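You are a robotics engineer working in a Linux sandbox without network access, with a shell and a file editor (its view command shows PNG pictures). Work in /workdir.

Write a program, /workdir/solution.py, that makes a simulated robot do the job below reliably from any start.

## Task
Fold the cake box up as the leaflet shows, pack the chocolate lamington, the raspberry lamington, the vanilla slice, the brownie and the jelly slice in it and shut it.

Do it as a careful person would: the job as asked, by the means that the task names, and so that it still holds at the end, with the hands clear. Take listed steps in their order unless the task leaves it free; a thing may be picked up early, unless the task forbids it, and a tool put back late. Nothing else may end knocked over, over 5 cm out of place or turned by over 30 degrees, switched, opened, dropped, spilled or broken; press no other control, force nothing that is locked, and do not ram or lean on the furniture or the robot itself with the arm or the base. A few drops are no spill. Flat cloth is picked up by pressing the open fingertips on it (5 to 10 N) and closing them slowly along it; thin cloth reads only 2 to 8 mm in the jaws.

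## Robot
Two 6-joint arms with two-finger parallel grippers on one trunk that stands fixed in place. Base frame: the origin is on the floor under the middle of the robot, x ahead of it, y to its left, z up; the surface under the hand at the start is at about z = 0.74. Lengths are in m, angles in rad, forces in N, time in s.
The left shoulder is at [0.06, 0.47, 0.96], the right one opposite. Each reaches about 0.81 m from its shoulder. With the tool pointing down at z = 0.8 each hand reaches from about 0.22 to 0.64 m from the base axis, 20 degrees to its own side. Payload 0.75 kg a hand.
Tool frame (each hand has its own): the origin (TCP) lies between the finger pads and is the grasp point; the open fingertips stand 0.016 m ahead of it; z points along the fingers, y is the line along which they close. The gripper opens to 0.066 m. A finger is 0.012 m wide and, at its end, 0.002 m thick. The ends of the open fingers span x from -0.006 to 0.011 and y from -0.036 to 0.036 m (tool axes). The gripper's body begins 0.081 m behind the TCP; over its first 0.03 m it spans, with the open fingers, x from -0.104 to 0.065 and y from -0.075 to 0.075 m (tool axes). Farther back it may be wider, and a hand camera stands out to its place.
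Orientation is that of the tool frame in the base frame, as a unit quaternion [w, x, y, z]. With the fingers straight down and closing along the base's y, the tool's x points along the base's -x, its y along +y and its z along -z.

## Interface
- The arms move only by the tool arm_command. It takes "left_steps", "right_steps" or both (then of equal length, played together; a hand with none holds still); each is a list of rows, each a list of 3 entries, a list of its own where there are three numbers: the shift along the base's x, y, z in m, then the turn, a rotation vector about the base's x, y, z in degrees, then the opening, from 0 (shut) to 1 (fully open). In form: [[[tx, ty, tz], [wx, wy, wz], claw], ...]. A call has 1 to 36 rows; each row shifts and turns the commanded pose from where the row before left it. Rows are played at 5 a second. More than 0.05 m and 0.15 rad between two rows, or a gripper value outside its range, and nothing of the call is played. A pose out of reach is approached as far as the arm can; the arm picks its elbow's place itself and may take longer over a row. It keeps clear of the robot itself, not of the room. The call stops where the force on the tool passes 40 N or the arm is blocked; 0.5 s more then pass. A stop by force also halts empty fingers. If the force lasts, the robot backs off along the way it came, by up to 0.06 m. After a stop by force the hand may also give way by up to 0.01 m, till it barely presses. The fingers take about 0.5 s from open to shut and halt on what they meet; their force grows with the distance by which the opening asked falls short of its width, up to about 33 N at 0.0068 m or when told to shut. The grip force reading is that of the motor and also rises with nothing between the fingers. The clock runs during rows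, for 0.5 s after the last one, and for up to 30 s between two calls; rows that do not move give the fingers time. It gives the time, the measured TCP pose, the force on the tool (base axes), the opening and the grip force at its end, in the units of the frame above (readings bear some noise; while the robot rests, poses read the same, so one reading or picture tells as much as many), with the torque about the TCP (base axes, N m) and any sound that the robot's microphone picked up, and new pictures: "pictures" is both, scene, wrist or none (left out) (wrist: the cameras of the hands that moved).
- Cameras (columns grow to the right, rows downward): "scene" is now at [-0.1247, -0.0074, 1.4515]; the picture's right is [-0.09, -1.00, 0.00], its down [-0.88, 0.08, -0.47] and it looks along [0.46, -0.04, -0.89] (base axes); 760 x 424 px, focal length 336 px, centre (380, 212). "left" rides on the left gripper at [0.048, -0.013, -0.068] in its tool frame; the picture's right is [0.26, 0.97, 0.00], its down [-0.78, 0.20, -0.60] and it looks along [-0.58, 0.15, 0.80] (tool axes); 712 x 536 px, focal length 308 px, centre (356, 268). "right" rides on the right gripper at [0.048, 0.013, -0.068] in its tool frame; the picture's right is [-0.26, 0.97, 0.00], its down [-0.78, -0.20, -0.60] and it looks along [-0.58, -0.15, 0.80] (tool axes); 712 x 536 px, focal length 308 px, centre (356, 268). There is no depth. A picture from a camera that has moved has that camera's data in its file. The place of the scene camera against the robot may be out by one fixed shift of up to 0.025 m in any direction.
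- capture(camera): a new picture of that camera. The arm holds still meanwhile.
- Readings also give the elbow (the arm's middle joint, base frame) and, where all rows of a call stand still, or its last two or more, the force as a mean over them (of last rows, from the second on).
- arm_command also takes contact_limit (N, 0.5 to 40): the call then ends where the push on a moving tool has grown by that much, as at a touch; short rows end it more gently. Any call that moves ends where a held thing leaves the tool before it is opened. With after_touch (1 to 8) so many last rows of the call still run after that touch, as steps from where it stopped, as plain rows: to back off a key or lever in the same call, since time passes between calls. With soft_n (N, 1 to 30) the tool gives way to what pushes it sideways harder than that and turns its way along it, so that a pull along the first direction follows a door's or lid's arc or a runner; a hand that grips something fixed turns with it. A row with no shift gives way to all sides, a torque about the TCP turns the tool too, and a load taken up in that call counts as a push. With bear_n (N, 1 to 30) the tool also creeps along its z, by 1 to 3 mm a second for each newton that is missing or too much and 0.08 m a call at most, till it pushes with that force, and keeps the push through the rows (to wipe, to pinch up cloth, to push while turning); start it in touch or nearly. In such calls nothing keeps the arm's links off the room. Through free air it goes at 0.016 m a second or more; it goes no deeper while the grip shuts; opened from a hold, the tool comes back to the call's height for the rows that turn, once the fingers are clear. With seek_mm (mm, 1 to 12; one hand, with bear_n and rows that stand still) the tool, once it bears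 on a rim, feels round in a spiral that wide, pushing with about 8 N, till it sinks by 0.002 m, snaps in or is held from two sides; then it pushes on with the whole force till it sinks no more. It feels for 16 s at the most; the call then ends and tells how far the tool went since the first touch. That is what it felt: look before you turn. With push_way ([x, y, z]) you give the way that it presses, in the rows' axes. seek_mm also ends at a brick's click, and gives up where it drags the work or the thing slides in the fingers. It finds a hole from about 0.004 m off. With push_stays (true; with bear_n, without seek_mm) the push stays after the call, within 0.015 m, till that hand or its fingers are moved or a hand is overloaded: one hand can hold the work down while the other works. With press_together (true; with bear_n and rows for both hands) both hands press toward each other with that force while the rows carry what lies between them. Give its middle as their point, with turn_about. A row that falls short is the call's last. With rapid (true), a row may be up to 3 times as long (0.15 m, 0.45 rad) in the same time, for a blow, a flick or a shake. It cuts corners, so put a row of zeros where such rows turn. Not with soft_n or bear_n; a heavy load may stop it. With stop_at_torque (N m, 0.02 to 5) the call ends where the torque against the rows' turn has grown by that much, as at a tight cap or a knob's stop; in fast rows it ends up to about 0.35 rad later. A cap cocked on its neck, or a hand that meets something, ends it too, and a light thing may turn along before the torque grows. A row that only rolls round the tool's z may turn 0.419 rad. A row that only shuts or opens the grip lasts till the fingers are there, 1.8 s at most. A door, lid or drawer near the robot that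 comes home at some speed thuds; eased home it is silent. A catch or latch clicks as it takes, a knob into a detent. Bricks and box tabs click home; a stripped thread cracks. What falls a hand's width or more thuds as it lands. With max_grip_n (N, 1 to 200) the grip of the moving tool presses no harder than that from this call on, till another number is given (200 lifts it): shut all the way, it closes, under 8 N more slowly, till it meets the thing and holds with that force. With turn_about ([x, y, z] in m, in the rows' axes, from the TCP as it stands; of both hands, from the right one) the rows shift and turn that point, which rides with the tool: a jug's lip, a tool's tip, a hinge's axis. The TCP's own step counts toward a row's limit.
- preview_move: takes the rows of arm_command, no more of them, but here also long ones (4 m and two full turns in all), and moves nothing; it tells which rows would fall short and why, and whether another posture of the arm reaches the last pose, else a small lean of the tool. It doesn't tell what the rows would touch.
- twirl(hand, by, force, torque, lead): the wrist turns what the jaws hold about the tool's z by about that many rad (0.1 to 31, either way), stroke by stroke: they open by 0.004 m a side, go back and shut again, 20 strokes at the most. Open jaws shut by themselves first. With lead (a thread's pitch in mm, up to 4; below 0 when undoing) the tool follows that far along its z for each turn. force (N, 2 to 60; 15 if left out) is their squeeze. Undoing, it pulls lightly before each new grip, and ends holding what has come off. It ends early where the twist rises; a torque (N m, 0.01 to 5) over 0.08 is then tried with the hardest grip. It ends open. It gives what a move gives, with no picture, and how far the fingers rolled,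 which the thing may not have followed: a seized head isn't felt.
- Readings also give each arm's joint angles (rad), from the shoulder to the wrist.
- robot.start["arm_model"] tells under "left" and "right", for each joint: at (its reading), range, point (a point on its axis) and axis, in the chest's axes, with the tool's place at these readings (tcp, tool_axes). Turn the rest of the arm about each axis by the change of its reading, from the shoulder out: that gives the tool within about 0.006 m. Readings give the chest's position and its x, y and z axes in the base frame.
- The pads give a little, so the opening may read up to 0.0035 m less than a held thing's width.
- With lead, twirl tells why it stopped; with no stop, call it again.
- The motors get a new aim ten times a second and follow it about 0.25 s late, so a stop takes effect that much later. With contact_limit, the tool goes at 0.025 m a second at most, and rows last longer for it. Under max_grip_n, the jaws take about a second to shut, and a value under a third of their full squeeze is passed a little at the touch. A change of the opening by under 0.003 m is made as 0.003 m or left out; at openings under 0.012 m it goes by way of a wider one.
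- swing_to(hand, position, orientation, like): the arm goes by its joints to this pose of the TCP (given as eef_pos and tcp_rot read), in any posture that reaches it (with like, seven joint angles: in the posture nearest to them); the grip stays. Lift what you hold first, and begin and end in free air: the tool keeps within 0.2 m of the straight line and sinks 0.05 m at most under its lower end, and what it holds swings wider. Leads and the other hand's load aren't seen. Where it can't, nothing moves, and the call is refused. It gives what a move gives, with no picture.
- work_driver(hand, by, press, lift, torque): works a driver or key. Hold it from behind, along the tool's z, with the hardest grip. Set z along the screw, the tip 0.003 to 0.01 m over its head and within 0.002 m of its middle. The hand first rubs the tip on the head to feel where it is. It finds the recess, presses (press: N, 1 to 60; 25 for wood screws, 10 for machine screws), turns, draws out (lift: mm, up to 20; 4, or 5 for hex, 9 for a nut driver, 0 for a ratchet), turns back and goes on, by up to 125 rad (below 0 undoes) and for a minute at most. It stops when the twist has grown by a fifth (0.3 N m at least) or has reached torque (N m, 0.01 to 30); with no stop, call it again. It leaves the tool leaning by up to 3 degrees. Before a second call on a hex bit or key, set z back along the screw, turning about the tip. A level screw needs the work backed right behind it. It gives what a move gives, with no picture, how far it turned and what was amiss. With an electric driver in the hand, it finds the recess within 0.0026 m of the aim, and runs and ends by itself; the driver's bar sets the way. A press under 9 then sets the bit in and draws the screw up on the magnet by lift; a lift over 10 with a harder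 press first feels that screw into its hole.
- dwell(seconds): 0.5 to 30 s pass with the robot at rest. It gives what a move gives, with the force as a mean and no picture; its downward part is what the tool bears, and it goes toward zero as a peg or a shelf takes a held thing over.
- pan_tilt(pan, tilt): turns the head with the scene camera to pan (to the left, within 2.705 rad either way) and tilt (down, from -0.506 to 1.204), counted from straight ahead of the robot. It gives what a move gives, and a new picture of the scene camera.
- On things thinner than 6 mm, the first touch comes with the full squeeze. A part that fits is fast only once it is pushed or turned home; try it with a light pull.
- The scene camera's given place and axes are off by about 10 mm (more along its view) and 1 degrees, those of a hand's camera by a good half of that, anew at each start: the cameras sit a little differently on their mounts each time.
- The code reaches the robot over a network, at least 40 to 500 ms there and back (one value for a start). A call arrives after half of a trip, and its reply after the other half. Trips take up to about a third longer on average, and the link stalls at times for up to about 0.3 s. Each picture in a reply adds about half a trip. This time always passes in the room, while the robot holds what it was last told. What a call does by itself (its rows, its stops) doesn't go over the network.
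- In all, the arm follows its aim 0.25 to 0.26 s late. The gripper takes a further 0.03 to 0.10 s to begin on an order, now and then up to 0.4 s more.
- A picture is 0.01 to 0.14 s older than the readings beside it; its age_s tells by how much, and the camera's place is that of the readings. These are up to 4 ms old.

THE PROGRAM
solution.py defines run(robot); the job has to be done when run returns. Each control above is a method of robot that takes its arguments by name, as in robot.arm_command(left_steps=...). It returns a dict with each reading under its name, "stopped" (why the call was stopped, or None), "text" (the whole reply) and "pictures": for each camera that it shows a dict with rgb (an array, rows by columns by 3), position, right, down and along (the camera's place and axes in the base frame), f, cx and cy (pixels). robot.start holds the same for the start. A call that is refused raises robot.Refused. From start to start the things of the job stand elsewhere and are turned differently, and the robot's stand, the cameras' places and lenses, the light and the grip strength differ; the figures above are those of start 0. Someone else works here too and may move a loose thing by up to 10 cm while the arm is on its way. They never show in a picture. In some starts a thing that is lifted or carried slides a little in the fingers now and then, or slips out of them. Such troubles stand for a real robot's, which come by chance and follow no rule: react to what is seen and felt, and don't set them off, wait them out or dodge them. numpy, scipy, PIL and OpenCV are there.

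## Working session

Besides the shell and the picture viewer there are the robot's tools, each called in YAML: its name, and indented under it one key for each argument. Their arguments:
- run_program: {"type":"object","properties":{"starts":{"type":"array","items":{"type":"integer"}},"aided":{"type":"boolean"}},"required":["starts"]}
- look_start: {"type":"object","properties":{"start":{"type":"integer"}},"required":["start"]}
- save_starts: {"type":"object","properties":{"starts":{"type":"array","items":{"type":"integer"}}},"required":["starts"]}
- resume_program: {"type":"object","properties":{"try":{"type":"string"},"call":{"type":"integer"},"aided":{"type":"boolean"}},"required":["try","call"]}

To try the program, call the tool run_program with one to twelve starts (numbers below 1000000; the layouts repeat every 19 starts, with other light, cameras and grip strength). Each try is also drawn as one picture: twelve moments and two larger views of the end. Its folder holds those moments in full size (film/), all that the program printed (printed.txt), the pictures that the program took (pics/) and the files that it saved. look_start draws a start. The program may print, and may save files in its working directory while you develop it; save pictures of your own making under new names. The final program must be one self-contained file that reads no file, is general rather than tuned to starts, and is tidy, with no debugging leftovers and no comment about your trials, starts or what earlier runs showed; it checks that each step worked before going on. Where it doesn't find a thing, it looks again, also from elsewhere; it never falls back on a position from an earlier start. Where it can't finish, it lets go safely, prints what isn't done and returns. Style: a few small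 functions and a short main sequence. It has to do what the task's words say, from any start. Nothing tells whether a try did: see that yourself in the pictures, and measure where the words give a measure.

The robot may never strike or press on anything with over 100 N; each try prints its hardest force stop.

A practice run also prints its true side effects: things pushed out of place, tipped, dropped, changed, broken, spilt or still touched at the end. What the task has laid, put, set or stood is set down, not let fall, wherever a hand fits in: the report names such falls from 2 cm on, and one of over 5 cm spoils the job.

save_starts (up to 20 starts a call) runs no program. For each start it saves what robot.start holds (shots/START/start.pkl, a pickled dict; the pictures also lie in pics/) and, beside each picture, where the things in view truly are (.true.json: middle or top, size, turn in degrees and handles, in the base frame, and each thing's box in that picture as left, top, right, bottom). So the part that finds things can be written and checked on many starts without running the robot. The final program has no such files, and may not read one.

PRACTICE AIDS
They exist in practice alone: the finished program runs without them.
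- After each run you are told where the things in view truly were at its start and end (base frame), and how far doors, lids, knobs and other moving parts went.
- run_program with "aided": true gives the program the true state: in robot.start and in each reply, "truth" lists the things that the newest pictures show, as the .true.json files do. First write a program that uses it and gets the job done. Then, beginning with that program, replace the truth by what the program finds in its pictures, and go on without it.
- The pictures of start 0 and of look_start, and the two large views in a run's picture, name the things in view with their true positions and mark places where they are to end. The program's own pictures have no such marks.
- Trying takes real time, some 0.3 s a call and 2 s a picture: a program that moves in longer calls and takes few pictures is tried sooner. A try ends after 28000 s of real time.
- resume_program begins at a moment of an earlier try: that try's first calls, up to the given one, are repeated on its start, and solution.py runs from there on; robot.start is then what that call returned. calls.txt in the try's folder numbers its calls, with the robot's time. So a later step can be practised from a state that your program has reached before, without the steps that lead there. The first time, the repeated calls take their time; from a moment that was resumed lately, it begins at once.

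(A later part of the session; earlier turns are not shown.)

```bash
cd /workdir; cat c2_pic.py; cat c3_rig.py
```

```text
# ---------------------------------------------------------------- pictures

class Picture:
    """A camera's picture, with maps of what is table, card and robot."""

    def __init__(self, data):
        self.f, self.centre = data['f'], np.array([data['cx'], data['cy']]) - .5
        axes = Rotation.from_matrix(np.c_[data['right'], data['down'], data['along']]).as_matrix()
        self.given = pose(axes, 1000 * (np.array(data['position']) - TABLE_Z * Z))
        self.rgb = cv2.GaussianBlur(data['rgb'].astype(np.float32), (0, 0), .7) + 1
        self.grey = self.rgb.mean(2)
        self.red, self.warm = (np.log(self.rgb[..., i] / self.rgb[..., i + 1]) for i in (0, 1))
        table = (self.red < -.06) & (self.warm > 0) & (self.grey > 50)
        card = (abs(self.red - .19) < .16) & (abs(self.warm - .33) < .18) & (self.grey > 80)
        green, brown, self.light = (np.median(image[where]) if where.sum() > 300 else usual for image, where, usual in
                                    ((self.red, table, -.17), (self.red, card, .13), (self.grey, card, 150)))
        dim = self.grey < .42 * self.light
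        size = np.ones((5, 5) if self.f > 0 and len(dim) < 500 else (15, 15), np.uint8)
        self.dark = cv2.dilate(cv2.morphologyEx(dim.astype(np.uint8), cv2.MORPH_OPEN, size), np.ones((5, 5))) > 0
        self.card = np.clip(2 * (self.red - green) / (brown - green) - 1, -1, 1)      # 1 card, -1 table, 0 neither
        self.card[(self.card > 0) & (self.warm < .13)] = 0
        self.card[dim] = .7
        self.card[self.dark] = 0

    def project(self, camera, points):
        d = (points - camera[:3, 3]) @ camera[:3, :3]
        return self.centre + self.f * d[..., :2] / np.maximum(d[..., 2:], 1), d[..., 2]

    def on_plane(self, camera, pixels, z=0.):
        rays = np.c_[(np.asarray(pixels) - self.centre) / self.f, np.ones(len(pixels))] @ camera[:3, :3].T
        return camera[:3, 3] + rays * ((z - camera[2, 3]) / rays[:, 2:])

    def fill(self, mask, camera, corners, value=1):
        """Draws a flat polygon, cut off where it passes behind the camera."""
        depth, kept = (corners - camera[:3, 3]) @ camera[:3, 2] - 15, []
        for i in range(len(corners)):
            if (depth[i - 1] > 0) != (depth[i] > 0):
                kept.append(corners[i] + (corners[i - 1] - corners[i]) * depth[i] / (depth[i] - depth[i - 1]))
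            if depth[i] > 0:
                kept.append(corners[i])
        if kept:
            cv2.fillPoly(mask, [np.round(16 * self.project(camera, np.array(kept))[0]).astype(np.int32)], value, shift=4)

    def silhouette(self, camera, frames):
        mask = np.zeros(self.grey.shape, np.uint8)
        for name, T in frames.items():
            outline = np.array(PANELS[name][3], float)
            for z in (-1.5, 0, 1.5):
                self.fill(mask, camera, carry(T, np.c_[outline, np.full(len(outline), z)]))
        return mask

    def outline_points(self, camera, frames):
        """The model's edge points on its silhouette: panel, place, pixel and outward normal in the picture."""
        T = np.array([frames[name] for name in NAMES])[EDGE_PANEL]
        P = np.einsum('nij,nj->ni', T[:, :3, :3], EDGE_POINT) + T[:, :3, 3]
        uv, depth = self.project(camera, P)
        along = self.project(camera, P + .5 * np.einsum('nij,nj->ni', T[:, :3, :3], EDGE_WAY))[0] - uv
        n = along[:, ::-1] * [1, -1] / (norm(along, axis=1)[:, None] + 1e-9)
        mask = self.silhouette(camera, frames)
        ahead, behind = (sample(mask, uv + k * n, 0) for k in (1.2, -1.2))
        n[ahead > behind] *= -1
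        keep = ((ahead != behind) & (depth > 20) & (sample(mask, uv + 4 * n, 0) == 0)
                & (uv > 3).all(1) & (uv < np.array(mask.shape[::-1]) - 4).all(1))
        return EDGE_PANEL[keep], P[keep], uv[keep], n[keep]

    def find_edges(self, uv, n, reach):
        """How far along n the card really ends, and whether such an edge shows at all."""
        w = max(3, reach // 4)
        s = np.arange(-reach - w, reach + w + 1)
        sums = np.c_[np.zeros(len(uv)), np.cumsum(sample(self.card, uv[:, None] + s[:, None] * n[:, None]), 1)]
        i = np.arange(w, len(s) - w)
        inside, outside = (sums[:, i] - sums[:, i - w]) / w, (sums[:, i + 1] - sums[:, i + 1 + w]) / w
        clear = np.minimum(inside, outside) > .4
        best = (np.where(clear, inside + outside, -2) - .2 * abs(s[i]) / reach).argmax(1)
        r, k = np.arange(len(uv)), i[best]
        return s[k] + (sums[r, k + 3] - sums[r, k - 2]) / 2, clear[r, best]


def sample(image, pixels, order=1):
    return map_coordinates(image, [pixels[..., 1], pixels[..., 0]], order=order, mode='nearest')


def finger_edges(width):
    """Points on the fingers' outlines (frame between the fingertips), their direction, and the way into the finger."""
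    rows = []
    for s in (1, -1):
        near, far = np.array([4.9, s * width / 2, 0]), np.array([-4.8, s * width / 2, 0])
        outer, up_far, up_near = near + s * 2.45 * Y, np.array([-.352, s * .095, -1]), np.array([.213, s * .4, -1])
        for a, b, inward, n in ((near - 2 * X, far + 2 * X, -Z, 6), (far + 3 * up_far, far + 40 * up_far, X, 10),
                                (outer + 3 * up_near, outer + 22 * up_near, -X, 10)):
            rows += [(a + u * (b - a), (b - a) / norm(b - a), inward) for u in np.linspace(0, 1, n)]
    return [np.array(column) for column in zip(*rows)]


def camera_mount(picture, given, width):
    """The hand camera's pose against the fingertips, from how the open fingers show in its picture."""
    P, way, inward = finger_edges(width)

    def outline(camera, moved=0):
        uv, along, into = (picture.project(camera, P - moved + .1 * d)[0] for d in (0, way, inward))
        n = (along - uv)[..., ::-1] * [1, -1]
        return uv, -n / norm(n, axis=-1, keepdims=True) * np.sign(((into - uv) * n).sum(-1, keepdims=True))

    grid = np.stack(np.meshgrid(*[np.arange(-18, 19, 2.)] * 3), -1).reshape(-1, 1, 3)
    uv, n = outline(given, grid)
    soft = cv2.GaussianBlur(np.clip(picture.grey, 60, 100), (0, 0), 3)
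    d = np.r_[grid[(sample(soft, uv + 6 * n) - sample(soft, uv - 6 * n)).sum(1).argmax(), 0], 0, 0, 0]
    for reach in (10, 4):
        uv, n = outline(nudge(given, d))
        line = uv[:, None] + np.arange(-reach, reach + .1, .25)[:, None] * n[:, None]
        step = sample(picture.grey, line + n[:, None]) - sample(picture.grey, line - n[:, None])
        edge, seen = line[np.arange(len(uv)), step.argmax(1)], step.max(1) > 15
        d = least_squares(lambda d: np.r_[((outline(nudge(given, d))[0] - edge) * n).sum(1) * seen, d[:3] / 12, d[3:] / .5],
                          d, loss='soft_l1').x
    return nudge(given, d)


# ---------------------------------------------------------------- the arms

ROBOT_FRONT = 175
# Balls that cover the gripper with its cameras: x, y, z from the point between the fingertips, and radius.
HAND = np.array([(0, 0, -30, 30), (0, 50, -70, 22), (0, -50, -70, 22), (0, 55, -98, 25), (0, -55, -98, 25), (0, 0, -98, 25),
                 (38, 0, -87, 25), (-85, 0, -119, 30), (0, 0, -140, 42), (0, 0, -190, 42)])


def apart(A, B):
    """The clear space between two grippers at these poses."""
    a, b = carry(A, HAND[:, :3]), carry(B, HAND[:, :3])
    return (norm(a[:, None] - b, axis=2) - HAND[:, 3:] - HAND[:, 3]).min()


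class Arm:
    """Kinematics of one arm. Its poses are those of the point between the fingertips."""
    JOINTS = [0, 1, 3, 4, 5, 6]
    STIFFNESS = np.array([43, 265, 227, 10.4, 37, 10.4])    # N m for each rad

    def __init__(self, start, hand):
        model, chest = start['arm_model'][hand], 1000 * (np.array(start['chest position']) - TABLE_Z * Z)
        self.at, self.range = (np.degrees(model[key])[self.JOINTS] for key in ('at', 'range'))
        self.points = 1000 * np.array(model['point'])[self.JOINTS] + chest
        self.axes = np.array(model['axis'])[self.JOINTS]
        self.axes /= norm(self.axes, axis=1)[:, None]
        tool = Rotation.from_matrix(np.transpose(model['tool_axes'])).as_matrix()
        self.home = pose(tool, 1000 * np.array(model['tcp']) + chest) @ TIPS
        self.shoulder = self.points[1]

    def forward(self, q):
        """The pose at these joint angles, and how it shifts and turns with each degree of each joint."""
        T, axes, points = np.eye(4), [], []
        for axis, point, angle in zip(self.axes, self.points, q - self.at):
            axes.append(T[:3, :3] @ axis)
            points.append(carry(T, point))
            T = T @ turn(axis, angle, point)
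        T = T @ self.home
        return T, np.c_[np.radians(np.cross(axes, T[:3, 3] - np.array(points))), axes].T

    def inverse(self, goal, q):
        """Joint angles near q for this pose; where it is out of reach, for one close to it."""
        weight = np.array([1, 1, 1, 1.5, 1.5, 1.5])
        for _ in range(40):
            T, J = self.forward(q)
            J, e = J * weight[:, None], gap(T, goal) * weight
            step = np.linalg.solve(J.T @ J + (.002 + 1e-3 * e @ e) * np.eye(6), J.T @ e)
            q = q + step / max(1, abs(step).max() / 20)
            if abs(step).max() < .005:
                break
        return q

    def strain(self, q, push):
        """How far past q the joints must aim for the fingertips to push with this force."""
        return np.degrees(np.degrees(self.forward(q)[1][:3]).T @ push / 1000 / self.STIFFNESS)

    def posture(self, goal):
        """The elbow-up joint angles for a pose, with the wrist rolled as little as may be."""
        way = heading(goal[:3, 3] - self.shoulder)
        roll = (heading(-goal[:3, 0] + goal[:3, 2] * goal[2, 0] / (goal[2, 2] - 1)) - way + 180) % 360 - 180
        return self.inverse(goal, np.array([-way, -10, 100, 0, 75, roll]))


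# ---------------------------------------------------------------- what is known, and how it is kept up to date

# Places in the state: each arm's joint offsets and what is left of its error where it now is,
# the error of the scene camera, the box's pose (x, y, z, roll, pitch, yaw) and its crease angles.
OFFSET = {'left': slice(0, 6), 'right': slice(6, 12)}
LOCAL = {'left': slice(12, 18), 'right': slice(18, 24), 'scene': slice(24, 30)}
BOX, ANGLES, STATE = slice(30, 36), slice(36, 50), 50
FINENESS = 1 / np.array([.1, .1, .1, .08, .08, .08])
LOCAL_SPREAD = np.array([2, 2, 2.5, .5, .5, .5])


class Rig:
    """The robot together with a Kalman filter over its own errors and the state of the box."""

    def __init__(self, robot):
        self.robot, self.now, self.solved = robot, dict(robot.start), {}
        self.arms = {hand: Arm(robot.start, hand) for hand in OFFSET}
        self.x = np.zeros(STATE)
        self.P = np.diag(np.r_[[2.5] * 12, LOCAL_SPREAD, LOCAL_SPREAD, [15] * 3, [1.2] * 3, [.05] * 20] ** 2)
        self.aim = {hand: self.reading(hand) for hand in OFFSET}        # where the motors were told to go
        self.trim = {hand: np.zeros(6) for hand in OFFSET}              # what the aim needs on top to get there
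        self.going = {hand: np.zeros(6) for hand in OFFSET}             # which way each joint last moved
        self.jaws = {hand: 66. for hand in OFFSET}
        self.mount = {}

    # readings

    def joints(self, hand):
        """The joint angles, steadied by the finer reading of the tool's pose."""
        key = (*self.now[hand + '_eef_pos'], *self.now[hand + '_tcp_rot'])
        if key not in self.solved:
            rough = np.degrees(self.now[hand + '_joint angles'])[Arm.JOINTS]
            T, J = self.arms[hand].forward(rough)
            J, e = J * FINENESS[:, None], gap(T, self.reading(hand)) * FINENESS
            self.solved[key] = rough + np.linalg.solve(J.T @ J + 150 * np.eye(6), J.T @ e)
        return self.solved[key]

    def reading(self, hand):
        R = Rotation.from_quat(np.roll(self.now[hand + '_tcp_rot'], -1)).as_matrix()
        return pose(R, 1000 * (np.array(self.now[hand + '_eef_pos']) - TABLE_Z * Z)) @ TIPS

    def tool(self, hand, x=None):
        x = self.x if x is None else x
        return nudge(self.arms[hand].forward(self.joints(hand) + x[OFFSET[hand]])[0], x[LOCAL[hand]])

    def width(self, hand):
        return 1000 * self.now[hand + '_width']

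    def squeeze(self, hand):
        return self.now[hand + '_grasp_force']

    def force(self, hand):
        return np.array(self.now[hand + '_force'])

    def give(self, hand):
        """About how many mm the arm yields to each newton that it presses down with."""
        return norm((self.tool(hand)[:3, 3] - self.arms[hand].shoulder)[:2]) ** 2 / 4e5

    # the box

    def box(self, x=None):
        p = (self.x if x is None else x)[BOX]
        return shift(*p[:3]) @ turn(Z, p[5]) @ turn(Y, p[4]) @ turn(X, p[3])

    def frames(self, x=None):
        return panel_frames(self.box(x), (self.x if x is None else x)[ANGLES])

    def bent(self, angles):
        """The panels' frames if these creases stood at other angles."""
        return panel_frames(self.box(), [angles.get(name, self.angle(name)) for name in CREASES])

    def hinge(self, name):
        return self.frames()[PANELS[name][0]] @ flat_hinge(name)

    def angle(self, name):
        return self.x[ANGLES][CREASES.index(name)]

    def forget(self, i, value, spread):
        self.P[i, :] = self.P[:, i] = 0
        self.x[i], self.P[i, i] = value, spread ** 2

    def expect(self, name, angle, spread):
        self.forget(ANGLES.start + CREASES.index(name), angle, spread)

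    def disturbed(self, mm=8., degrees=3., moved=np.eye(4)):
        """The box has been handled: moved on the table as given, and by about so much more."""
        T = moved @ self.box()
        self.x[BOX][[0, 1, 5]] = T[0, 3], T[1, 3], heading(T[:3, 0])
        self.P[BOX, BOX] += np.diag([mm, mm, 0, 0, 0, degrees]) ** 2

    # looking

    def capture(self, camera):
        reply = self.robot.capture(camera=camera)
        self.now.update(reply)
        picture = Picture(reply['pictures'][camera])
        picture.name = camera
        if camera != 'scene' and camera not in self.mount:
            self.mount[camera] = camera_mount(picture, inv(self.reading(camera)) @ picture.given, self.width(camera))
        return picture

    def camera(self, picture, x=None):
        x = self.x if x is None else x
        if picture.name == 'scene':
            return nudge(picture.given, x[LOCAL['scene']])
        return self.tool(picture.name, x) @ self.mount[picture.name]

    def sensitivity(self, picture, x, panels, P, n):
        """How many pixels each model point moves along n for a unit of each state."""
        camera, frames, name = self.camera(picture, x), self.frames(x), picture.name
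        d = (P - camera[:3, 3]) @ camera[:3, :3]
        G = picture.f / d[:, 2:] * np.c_[n, -(n * d[:, :2]).sum(1) / d[:, 2]] @ camera[:3, :3].T

        def rigid(centre):
            return np.c_[G, np.radians(np.cross(P - centre, G))]

        J = np.zeros((len(P), STATE))
        J[:, LOCAL[name]] = -rigid((camera if name == 'scene' else self.tool(name, x))[:3, 3])
        if name != 'scene':
            J[:, OFFSET[name]] = J[:, LOCAL[name]] @ self.arms[name].forward(self.joints(name))[1]
        J[:, BOX] = rigid(x[BOX][:3])
        J[:, BOX][:, 3:] = J[:, BOX][:, 3:] @ turn(Z, x[BOX][5])[:3, :3]
        for i, crease in enumerate(CREASES):
            H = frames[crease] @ flat_hinge(crease)
            J[:, ANGLES.start + i] = -rigid(H[:3, 3])[:, 3:] @ H[:3, 1] * MOVES_WITH[panels, i]
        return J

    def fit(self, picture, x, reaches=(40, 25, 25, 15, 10, 6, 4, 4)):
        """Fits the model's outline to the picture, beginning at state x. Gives state, covariance and a score."""
        prior = inv(self.P)
        information = prior
        for reach in reaches:
            panels, P, uv, n = picture.outline_points(self.camera(picture, x), self.frames(x))
            offset, seen = picture.find_edges(uv, n, reach)
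            J, offset = self.sensitivity(picture, x, panels[seen], P[seen], n[seen]), offset[seen]
            step, spread = np.zeros(STATE), max(1, reach / 6)
            for _ in range(6):
                weight = .15 / (spread ** 2 + (offset - J @ step) ** 2)
                information = prior + J.T @ (J * weight[:, None])
                step = np.linalg.solve(information, J.T @ (weight * offset) - prior @ (x - self.x))
            x = x + step
        return x, inv(information), self.agreement(picture, x)

    def agreement(self, picture, x):
        """Share of the picture's card and table near the model's outline that is as the model has it."""
        mask = picture.silhouette(self.camera(picture, x), self.frames(x))
        near = cv2.dilate(mask, np.ones((25, 25))) > 0
        band = near & (cv2.erode(mask, np.ones((25, 25))) == 0)
        wrong = np.maximum(0, picture.card * (1 - 2. * mask))[near].sum()
        return 1 - wrong / (abs(picture.card[band]).sum() + 1)

    def look(self, camera):
        picture = self.capture(camera)
        self.disturbed(1, .3)
        self.x, self.P, self.score = self.fit(picture, self.x)
        return picture

    # moving

    def motors(self, hand, goal, q):
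        """The angles near q that the motors must read for the fingertips to be at goal."""
        offset = self.x[OFFSET[hand]]
        return self.arms[hand].inverse(nudge(goal, -self.x[LOCAL[hand]]), q + offset) - offset

    def lead(self, hand, angles):
        """Poses to aim at for these joint angles: each joint trails its aim by its friction."""
        arm, last, poses = self.arms[hand], self.joints(hand), []
        for q in angles:
            reach = norm((arm.forward(q)[0][:3, 3] - arm.shoulder)[:2])
            self.going[hand], last = np.clip(self.going[hand] + (q - last) / .15, -1, 1), q
            poses.append(arm.forward(q + self.going[hand] * [.1, .33 + reach / 1200, .3, .1, .1, .1])[0])
        return poses

    def rows(self, hand, way, mm, degrees):
        """Rows for arm_command that lead through (pose as read, opening) waypoints."""
        rows = []
        for T, jaws in way:
            T = nudge(T, self.trim[hand])
            d = gap(self.aim[hand], T)
            n = int(max(norm(d[:3]) / mm, norm(d[3:]) / degrees) - .01) + 1
            for i in range(n):
                step = gap(*(nudge(self.aim[hand], d * j / n) @ inv(TIPS) for j in (i, i + 1)))
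                opening = self.jaws[hand] + (jaws - self.jaws[hand]) * (i + 1) / n
                rows.append([list(step[:3] / 1000), list(step[3:]), float(np.clip(opening / 66, 0, 1))])
            self.aim[hand], self.jaws[hand] = T, jaws
        return rows

    def play(self, ways, mm=10., degrees=4., **options):
        """Moves one or both hands through waypoints as read. Tells whether they got through unhindered."""
        rows = {hand: self.rows(hand, way, mm, degrees) for hand, way in ways.items()}
        count, before = max(map(len, rows.values())), {hand: self.joints(hand) for hand in ways}
        for hand in rows:
            rows[hand] += [[[0, 0, 0], [0, 0, 0], rows[hand][-1][2]]] * (count - len(rows[hand]))
        for i in range(0, count, 36):
            self.now.update(self.robot.arm_command(**{h + '_steps': r[i:i + 36] for h, r in rows.items()}, **options))
            hindered = bool(self.now['stopped']) or 'out of reach' in self.now['text']
            if hindered:
                break
        for hand in ways:
            if hindered:
                self.aim[hand], self.trim[hand] = self.reading(hand), np.zeros(6)
            kept, i = np.exp(-norm(self.joints(hand) - before[hand]) / 60), LOCAL[hand]
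            self.x[i] *= kept
            self.P[i, :] *= kept
            self.P[:, i] *= kept
            self.P[i, i] += np.diag((1.02 - kept ** 2) * LOCAL_SPREAD ** 2)
        return not hindered

    def solve(self, hand, poses):
        angles = [self.joints(hand)]
        for goal in poses:
            angles.append(self.motors(hand, goal, angles[-1]))
        return angles[1:]

    def margin(self, hand, poses, alone=False):
        """By how much the joints keep inside their ranges and the hand off the robot; below 0 if out of reach."""
        arm, other = self.arms[hand], self.tool('right' if hand == 'left' else 'left')
        q, least = arm.posture(poses[0]), 180
        for goal in poses:
            q = self.motors(hand, goal, q)
            missed = norm(gap(arm.forward(q + self.x[OFFSET[hand]])[0], nudge(goal, -self.x[LOCAL[hand]])))
            room = min((carry(goal, HAND[:, :3])[:, 0] - HAND[:, 3]).min() - ROBOT_FRONT, 180 if alone else apart(goal, other))
            least = min(least, *(q - arm.range[:, 0]), *(arm.range[:, 1] - q), room, 180 if missed < 1 else -missed)
        return least

    def as_read(self, hand, way):
        poses, jaws, pushes = zip(*[(*waypoint, 0 * Z)[:3] for waypoint in way])
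        angles = [q + self.arms[hand].strain(q, push) for q, push in zip(self.solve(hand, poses), pushes)]
        return list(zip(self.lead(hand, angles), jaws))

    def move(self, hand, *way, **options):
        """Moves a hand through waypoints: (pose, opening), or (pose, opening, force to push with)."""
        return self.play({hand: self.as_read(hand, way)}, **options)

    def grip(self, hand, jaws, newtons=200):
        self.jaws[hand] = jaws
        self.play({hand: [(nudge(self.aim[hand], -self.trim[hand]), jaws)]}, max_grip_n=newtons)

    def settle(self, hand, goal, jaws, tolerance=1., tries=3):
        """Goes to a pose in free air and corrects what the soft joints fall short of it."""
        if not self.move(hand, (goal, jaws), mm=15):
            return False
        for _ in range(tries):
            error = gap(self.tool(hand), goal)
            say(error, end='', level=2)
            if norm(error[:3]) < tolerance and norm(error[3:]) < tolerance:
                break
            self.trim[hand] = np.clip(self.trim[hand] + error, -15, 15)
            self.move(hand, (goal, jaws))
        say(gap(self.tool(hand), goal), level=2)
        return norm(gap(self.tool(hand), goal)[:3]) < 5

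    def press(self, hand, goal, jaws, newtons):
        """Presses the fingertips down at this pose till the arm bears about this force."""
        asked = newtons
        for _ in range(4):
            self.move(hand, (goal, jaws, -asked * Z), mm=5)
            missing = newtons - self.force(hand)[2]
            if missing < 3:
                break
            asked += min(missing, 10)
        return asked

    def travel(self, hand, goal, jaws=66., height=110.):
        """Goes to a pose by way of a safe height, turning the joints evenly."""
        arm, here = self.arms[hand], self.tool(hand)
        up, over = (shift(z=max(0, height - T[2, 3])) @ T for T in (here, goal))
        q0, q1 = self.motors(hand, up, self.joints(hand)), self.motors(hand, over, arm.posture(over))
        a, b = (arm.forward(q)[0][:3, 3] for q in (q0, q1))
        angles = [q0]
        for u in np.linspace(0, 1, int(abs(q1 - q0).max() // 7) + 2)[1:]:
            q = q0 + u * (q1 - q0)
            angles.append(arm.inverse(pose(arm.forward(q)[0][:3, :3], a + u * (b - a)), q))
        poses = self.lead(hand, angles + [self.motors(hand, goal, q1)])
        self.trim[hand] *= [.5, .5, 1, .5, .5, .5]
        return self.play({hand: [(T, jaws if i else self.jaws[hand]) for i, T in enumerate(poses)]}, 35, 8, max_grip_n=200)
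```

```bash
cd /workdir; cat c4_fold.py; cat c5_front.py
```

```text
# ---------------------------------------------------------------- folding with one hand

class Jaws:
    """Poses of a hand that closes across a crease, in that crease's frame (x out along the flat panel, z up)."""

    def __init__(self, rig, frame, hand='left', camera_side=(-1, 1, 0)):
        self.rig, self.frame, self.hand = rig, frame, hand
        self.flip = np.sign(self.F[:3, 1] @ camera_side)

    @property
    def F(self):
        return self.frame()

    def at(self, x, z, lean=0., jaws=66., finger=0, y=0.):
        """Waypoint with the outer (1) or inner (-1) fingertip, or their middle (0), at x, y, z; the hand leans outward."""
        T = self.F @ shift(x, y, z) @ turn(Y, lean) @ shift(-finger * jaws / 2) @ turn(Z, -90 * self.flip) @ DOWN
        return T, jaws

    def tip(self, finger):
        return carry(inv(self.F) @ self.rig.tool(self.hand), finger * self.flip * self.rig.width(self.hand) / 2 * Y)

    def lean(self):
        z = (inv(self.F) @ self.rig.tool(self.hand))[:3, 2]
        return np.degrees(np.arctan2(-z[0], -z[2]))

    def torque(self):
        return self.F[:3, 1] @ self.rig.now[self.hand + '_wrist_torque']

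    def swept(self, x, z, lean, about, degrees):
        """The hand's poses, from where it is, as it shifts and leans about a point."""
        F, here = self.F, self.rig.tool(self.hand)
        about = self.tip(0) if about is None else np.asarray(about, float)
        return [F @ shift(x * u, 0, z * u) @ turn(Y, lean * u, about) @ inv(F) @ here
                for u in np.linspace(0, 1, int(abs(lean) / degrees - .01) + 2)]

    def step(self, x=0., z=0., lean=0., about=None, degrees=6., **options):
        """Shifts and leans the hand's aim, so that a push that it exerts is kept."""
        rig, hand = self.rig, self.hand
        way = [rig.arms[hand].forward(q)[0] for q in rig.solve(hand, self.swept(x, z, lean, about, degrees))]
        aim = nudge(rig.aim[hand], -rig.trim[hand])
        return rig.play({hand: [(nudge(aim, gap(way[0], T)), rig.jaws[hand]) for T in way[1:]]}, degrees=8, **options)

    def go(self, x=0., z=0., lean=0., about=None, degrees=6., **options):
        """Shifts and leans the hand from where it is."""
        jaws = self.rig.jaws[self.hand]
        return self.rig.move(self.hand, *[(T, jaws) for T in self.swept(x, z, lean, about, degrees)[1:]], degrees=8, **options)

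    def leave(self, mm=70.):
        """Draws the hand back along its fingers."""
        return self.go(mm * sin(self.lean()), mm * cos(self.lean()), mm=15)


def drag(rig, goal):
    """Slides the box to a pose on the table under two fingertips."""
    grasp, push = shift(0, 0, 3) @ DOWN, -15 * Z
    rig.travel('left', shift(z=60) @ rig.box() @ grasp)
    rig.look('left')
    rig.settle('left', shift(z=6) @ rig.box() @ grasp, 66, 2)
    here, d = rig.box() @ grasp, gap(rig.box(), goal)
    rig.move('left', (here, 66), (here, 66, push), mm=5)
    say(rig.st('left'))
    rub = .5 * push[2] * -np.r_[d[:2], 0] / (norm(d[:2]) + 10)
    rig.move('left', *[(nudge(here, u * d), 66, push + rub) for u in np.linspace(.1, 1, 10)])
    say(rig.st('left'))
    rig.disturbed(8, 3, rig.tool('left') @ inv(here))
    rig.move('left', (rig.tool('left'), 66), (shift(z=70) @ rig.tool('left'), 66))
    rig.look('left')
    say('drag', gap(goal, rig.box()))


def inward(rig, hand):
    """Which way along a crease the middle of the box lies."""
    return np.sign(carry(inv(hand.F), rig.box()[:3, 3])[1])


def pinch_ear(rig, ear):
    """Raises a flat ear a little: one fingertip holds the side down, the other lifts the ear's end by friction."""
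    hand = Jaws(rig, lambda: rig.hinge(ear))
    y = 4 * inward(rig, hand)
    rig.travel('left', *hand.at(64, 50, 5.5, finger=1, y=y))
    rig.look('left')
    rig.settle('left', *hand.at(62, 9, 5.5, finger=1, y=y))
    rig.look('left')
    rig.settle('left', *hand.at(60.5, 3.5, 5.5, finger=1, y=y))
    rig.press('left', *hand.at(60.5, 0, 5.5, finger=1, y=y), 22)
    least = hand.torque()
    say('pinch', rig.st('left', hand.F, hand.flip), f'L{hand.lean():.1f} T{least:.2f}', end='')
    for n in range(12):
        hand.step(lean=-(1.5 if n == 0 else .5))
        least = min(least, hand.torque())
        if hand.torque() > least + .45:
            break
    say(' n', n, rig.st('left', hand.F, hand.flip), f'L{hand.lean():.1f} T{hand.torque():.2f}')
    rig.grip('left', 0, 8)
    say(rig.st('left', hand.F, hand.flip), end='')
    hand.step(lean=-34, about=hand.tip(-1), degrees=6)
    say(rig.st('left', hand.F, hand.flip), end='')
    rig.grip('left', 66)
    hand.go(z=50, lean=30)
    rig.disturbed()
    say('=>', rig.A())


def raise_side(rig, side, ear, tilt=54):
    """Takes the raised ear edge to edge and bends the side up by it."""
    hand = Jaws(rig, lambda: rig.hinge(side))
    e = rig.angle(ear)
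    y = (93 + 35 * cos(e)) * np.sign((inv(hand.F) @ rig.hinge(ear))[1, 3])
    z = max(3, 35 * sin(e) - 4)
    rig.travel('left', *hand.at(27, z + 40, y=y), height=50)
    rig.look('left')
    rig.settle('left', *hand.at(27, z + 16, y=y))
    rig.settle('left', *hand.at(27, z, y=y))
    say('edge', rig.st('left', hand.F), end='')
    rig.grip('left', 0, 25)
    say(rig.st('left', hand.F), end='')
    hand.go(z=4, lean=-tilt, about=(0, 0, 0))
    say(rig.st('left', hand.F), end='')
    rig.now.update(rig.robot.dwell(seconds=5))
    hand.go(z=3, lean=.5 * tilt, about=(0, 0, 0))
    say(rig.st('left', hand.F), end='')
    rig.grip('left', 58)
    hand.leave(50)
    rig.disturbed()
    say('=>', rig.A())


def fold(rig, creases, end, lean=12., y=0., hold=0., deepest=30., push=0.):
    """Catches a raised panel's edge on the outer finger, draws the panel into the jaws and bends it over.

    It hangs on one or more creases in a row, which share the bend.
    """
    hand, H = Jaws(rig, lambda: rig.hinge(creases[0])), flat_hinge(creases[-1])
    length = carry(inv(H), [(*corner, 0) for corner in PANELS[creases[-1]][3]])[:, 0].max()
    rest = np.array([rig.angle(name) for name in creases])
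    start, peak = rest.sum(), shared(rest, end)

    def edge(angles):
        return carry(inv(hand.F) @ rig.bent(dict(zip(creases, angles)))[creases[-1]] @ H, (length, 0, -1.5))[::2]

    depth = min(deepest, (edge(rest)[1] + 1) / cos(lean))

    def holding(angles, lean, jaws=None, out=0., back=0.):
        up, across, normal = (np.array([sin(a), cos(a)]) for a in (lean, lean + 90, -sum(angles)))
        tip = edge(angles) + (back - depth) * up + (out - .095 * depth) * across
        width = (3 + (edge(angles) - tip) @ normal) / sin(sum(angles) + lean)
        return hand.at(*tip, lean, jaws or width, 1, y)[0], jaws or 0, -push * Z * (sum(angles) > start + 5)

    jaws = min(66, depth / np.tan(np.radians(start + lean)) + 26)
    rig.travel('left', *holding(rest, lean, jaws, 8, depth + 25)[:2], height=50)
    rig.look('left')
    rig.settle('left', *holding(rest, lean, jaws, 6, depth + 8)[:2])
    rig.settle('left', *holding(rest, lean, jaws, 5, 2)[:2], tries=1)
    rig.settle('left', *holding(rest, lean, jaws, 0, 0)[:2], tries=1)
    say(f'fold d{depth:.0f}', rig.st('left', hand.F, hand.flip), end='')
    rig.move('left', holding(rest, lean, jaws - 20), holding(rest, lean), mm=3)
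    say(rig.st('left', hand.F, hand.flip), end='')
    rig.move('left', *[holding(shared(rest, a), min(lean, 87 - a)) for a in np.linspace(start, end, 18)[1:]], degrees=6)
    say(rig.st('left', hand.F, hand.flip), end='')
    if hold:
        rig.now.update(rig.robot.dwell(seconds=hold))
    after = np.maximum(rest, set_after(peak - 4, hold))
    rig.move('left', *[holding(a, 87 - sum(a)) for a in np.linspace(peak, after, 10)[1:]], degrees=7)
    say(rig.st('left', hand.F, hand.flip), end='')
    rig.grip('left', 36)
    hand.leave(depth + 30)
    rig.disturbed()
    say('=>', rig.A())


# ---------------------------------------------------------------- folding with two hands

def reaching(rig, hand, point, least=0):
    """A pose with the fingertips at point, leaning back toward the shoulder as far as the reach demands."""
    way = heading(point - rig.arms[hand].shoulder)
    return max((shift(*point) @ turn(Z, way) @ turn(Y, -lean) @ DOWN for lean in range(least, 53, 4)),
               key=lambda goal: min(4, rig.margin(hand, [goal], alone=True)))


def hold_down(rig, hand, goal, newtons, jaws=0.):
    """Presses the fingertips on the box at this pose."""
    rig.travel(hand, shift(z=45) @ goal, jaws)
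    rig.settle(hand, shift(z=8) @ goal, jaws, 2)
    rig.move(hand, (goal, jaws), (goal, jaws, -newtons * Z), mm=5)
    say('hold', rig.st(hand))


def let_go(rig, hand, mm=60.):
    rig.move(hand, (shift(z=mm) @ rig.tool(hand), rig.jaws[hand]), mm=15)


def ear_grasp(rig, ear, angles, leans=(0, -12, -24)):
    """Hand poses that hold an ear from above at these angles, in the way that leaves the arm most room."""
    def grasp(angle, half_turn, lean):
        T = rig.hinge(ear) @ turn(Y, -angle)
        p = carry(T, (40, 0, 0))
        return shift(p[0], p[1], 30) @ turn(Z, heading(T[:3, 0]) + half_turn) @ turn(Y, lean) @ DOWN

    ways = [[grasp(a, half_turn, lean) for a in angles] for half_turn in (0, 180) for lean in leans]
    say([round(rig.margin('left', way)) for way in ways])
    return max(ways, key=lambda way: min(25, rig.margin('left', way)))


def take(rig, goal, jaws=30., height=90.):
    """Comes down on an upright wall with the left hand and grips it."""
    rig.travel('left', goal @ shift(z=-45), jaws, height)
    rig.settle('left', goal @ shift(z=-32), jaws, 1.5)
    rig.move('left', (goal, jaws))
    rig.grip('left', 0)


def shove(rig, goal):
    """Takes the box by a side and sets it down at this pose."""
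    path = [nudge(rig.box(), u * gap(rig.box(), goal)) for u in np.linspace(0, 1, 5)]
    way = max(([T @ shift(x, 0, 32) @ turn(Z, yaw) @ DOWN for T in path] for x in (-90, 90) for yaw in (90, -90)),
              key=lambda way: rig.margin('left', way))
    take(rig, way[0])
    before = rig.tool('left')
    rig.move('left', *[(shift(z=4) @ T, 0) for T in way], (way[-1], 0), mm=15)
    say('shove', rig.st('left'), end='')
    rig.disturbed(5, 2, rig.tool('left') @ inv(before))
    rig.grip('left', 30)
    rig.move('left', (shift(z=50) @ rig.tool('left'), 30), (shift(z=90) @ rig.tool('left'), 66), mm=20)
    rig.look('left')
    say(gap(goal, rig.box()), rig.A())


def fold_ear(rig, ear, end=132, hold=20, newtons=9):
    """Works the jaws like a compass: one fingertip pins the box down, the other sweeps the ear in."""
    sx, sy = np.sign(PANELS[ear][1])

    def at(angle, flip, push=0., off=0., up=0.):
        """The sweeping tip stands at this angle from the ear's flat place."""
        r, z = np.interp(angle, (0, 130), (28, 33)), np.interp(angle, (30, 80, 130), (8, 12, 27))
        pin, tip = (carry(rig.box(), (sx * (91.5 + off - v), sy * (93 + u), z + up))
                    for u, v, z in ((24, 63, 3), (r * cos(angle), r * sin(angle), z)))
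        y = flip * (tip - pin) / norm(tip - pin)
        x = np.cross(Z, y) / norm(y[:2])
        lean = turn(Y, -flip * sx * sy * np.interp(angle, (90, 130), (24, 8)))
        return pose(np.c_[x, y, np.cross(x, y)], (pin + tip) / 2 + Z) @ lean, min(66, norm(tip - pin)), -push * Z

    angles = np.linspace(-4, end, 14)
    flip = max((1, -1), key=lambda flip: rig.margin('left', [at(a, flip)[0] for a in angles[::4]]))
    say(flip, rig.margin('left', [at(a, flip)[0] for a in angles[::4]]))
    rig.travel('left', *at(-4, flip, 0, 22, 80)[:2])
    rig.look('left')
    rig.settle('left', *at(-4, flip, 0, 22, 55)[:2], tolerance=2)
    rig.settle('left', *at(-4, flip, 0, 10, 10)[:2], tries=1)
    rig.move('left', at(-4, flip, 0, 0, 6), at(-4, flip), at(-4, flip, newtons), mm=4)
    say('ear', rig.st('left'), end='')
    for i in range(0, 14, 5):
        rig.move('left', *[at(a, flip, newtons) for a in angles[i:i + 5]])
        say(rig.st('left'), end='')
    rig.now.update(rig.robot.dwell(seconds=hold))
    rig.move('left', *[at(a, flip, newtons / 2) for a in np.linspace(end, 48, 7)], at(48, flip, up=75))
    rig.disturbed()
    say('=>', rig.A())


def tip_over(rig, wall, end=85, hold=25, newtons=14):
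    """Bends a flat wall up: holds the box by the top corner of a side and tips it over onto that wall."""
    F, side = rig.hinge(wall), 'left side'
    corner = carry(inv(F) @ rig.frames()[side], (-134.5, 84 * np.sign(PANELS[wall][1][1]), 0))
    grasp = shift(*corner) @ turn(Y, -33) @ turn(Z, 180) @ DOWN

    def at(angle, share):
        return F @ turn(Y, angle) @ grasp, 0, share * newtons * (.4 * cos(angle) * F[:3, 0] - Z)

    say(rig.margin('left', [at(a, 0)[0] for a in range(0, end, 11)]))
    take(rig, at(0, 0)[0])
    say('tip', rig.st('left'), end='')
    way = [at(a, min(1, 1.4 - a / 110)) for a in np.linspace(0, end, 13)]
    for i in range(0, 12, 3):
        rig.move('left', *way[i:i + 4], degrees=6)
        say(rig.st('left'), end='')
    rig.now.update(rig.robot.dwell(seconds=hold))
    rig.move('left', *[at(a, .3 * a / end) for a in np.linspace(end, 0, 13)[1:]], degrees=8)
    say(rig.st('left'), end='')
    rig.grip('left', 30)
    rig.move('left', (rig.tool('left') @ shift(z=-60), 30))
    rig.disturbed()
    say('=>', rig.A())


ROLL = ('front wall', 'wall top', 'inner wall')


def on_roll(rig, angles, along, x=0.):
    """A point on the outside of the inner wall, so far from its crease, with the front's creases at these angles."""
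    return carry(rig.bent(dict(zip(ROLL, angles)))['inner wall'], (x, -156.5 - along, -1.5))


def crease_top(rig, low=44, end=-37, hold=20):
    """Takes the front wall's rim between the fingertips, with the inner wall deep in the jaws, and bends the wall top over."""
    hand = Jaws(rig, lambda: rig.hinge('front wall'), camera_side=(-1, 0, 0))

    def at(wall, lean, back=-2., push=0., jaws=0.):
        x, z = 53 * cos(wall) + back * sin(lean), 1.5 + 53 * sin(wall) + back * cos(lean)
        return *hand.at(x, z, lean, jaws), -push * Z

    start = rig.angle('front wall')
    rig.travel('left', *at(start, 90 - start, 85, jaws=66)[:2])
    rig.look('left')
    start = rig.angle('front wall')
    rig.settle('left', *at(start, 90 - start, 66, jaws=30)[:2])
    rig.settle('left', *at(start, 90 - start, jaws=30)[:2])
    rig.grip('left', 0, 14)
    say('top', rig.st('left'), end='')
    for way in np.linspace((start, 90 - start, -2, 2), (low, end, 4, 5), 15).reshape(3, 5, 4):
        rig.move('left', *[at(*a) for a in way], degrees=7)
        say(rig.st('left'), end='')
    rig.now.update(rig.robot.dwell(seconds=hold))
    rig.move('left', *[at(*a) for a in np.linspace((low, end, 4), (start, -10, 4), 7)[1:]], degrees=7)
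    say(rig.st('left'), end='')
    rig.grip('left', 40)
    hand.leave(80)
    rig.disturbed()
    say('=>', rig.A())


def lock_front(rig, slide=30, along=39):
    """Rolls the inner wall over the ears and down, with the other finger behind the front wall, and squeezes it home.

    The inner finger's back takes the wall's edge along. It overshoots, so that the box slides and the front wall stands up.
    """
    hand = Jaws(rig, lambda: rig.hinge('front wall'), camera_side=(-1, 0, 0))
    rest, ahead = np.array([rig.angle(name) for name in ROLL]), rig.box()[:3, 1]
    x, _, z = carry(inv(hand.F), on_roll(rig, rest, 49))
    first, level = np.array([x + 13, z - 6, -22]), np.array([-3 - along - slide, 66, 8])

    def rolling(slope):
        x, z = -7 - along * cos(slope) - 1.5 * sin(slope), 54.5 - along * sin(slope) + 1.5 * cos(slope)
        lean = 14 * cos(slope)
        jaws = min(66, (1.5 + 12 * cos(slope) ** 2 - x) / cos(lean))
        return *hand.at(x - slide - 3, z, lean, jaws, -1), 8 * (-Z * np.clip(1.6 - slope / 45, 0, 1) + (.3 - slope / 110) * ahead)

    rig.travel('left', *hand.at(*first + [12, 30, 0], finger=-1))
    rig.settle('left', *hand.at(*first + [4, 0, 0], finger=-1))
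    say('lock', rig.st('left'), end='')
    for u in np.linspace(0, 1, 7)[1:]:
        rig.move('left', (*hand.at(*first + np.array([u, min(1, 1.15 * u), u]) * (level - first), finger=-1), 2 * ahead - 3 * Z), mm=6)
        say(rig.st('left'), end='')
    for slope in (6, -12, 12, -6, 15, 30, 45, 60, 75, 90):
        rig.move('left', rolling(slope), mm=5)
        say(rig.st('left'), end='')
    for _ in range(5):
        rig.grip('left', 0)
        say(rig.st('left'), end='')
        if rig.width('left') < 11:
            break
        rig.grip('left', rig.width('left') + 6)
    clicked = False
    for lean in (-hand.lean() - 10, 14, -18):
        if not clicked:
            hand.step(z=-3 * rig.give('left'), lean=lean, degrees=3)
            clicked = 'click' in rig.now['text']
            say(rig.st('left'), end='')
    rig.move('left', hand.at(*hand.tip(0)[::2], 0, 0))
    rig.grip('left', 66)
    hand.leave(70)
    rig.disturbed()
    say('=>', rig.A())


def square(rig, side):
    """Pinches a side that has sagged outward upright again."""
    x = 93 * np.sign(PANELS[side][1][0])
    take(rig, max((rig.box() @ shift(x, 0, 34) @ turn(Z, yaw) @ DOWN for yaw in (90, -90)), key=lambda T: rig.margin('left', [T])), 44)
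    rig.move('left', (rig.tool('left'), 30), (shift(z=60) @ rig.tool('left'), 30))
    rig.disturbed(4, 2)
    say('square', rig.A())
```

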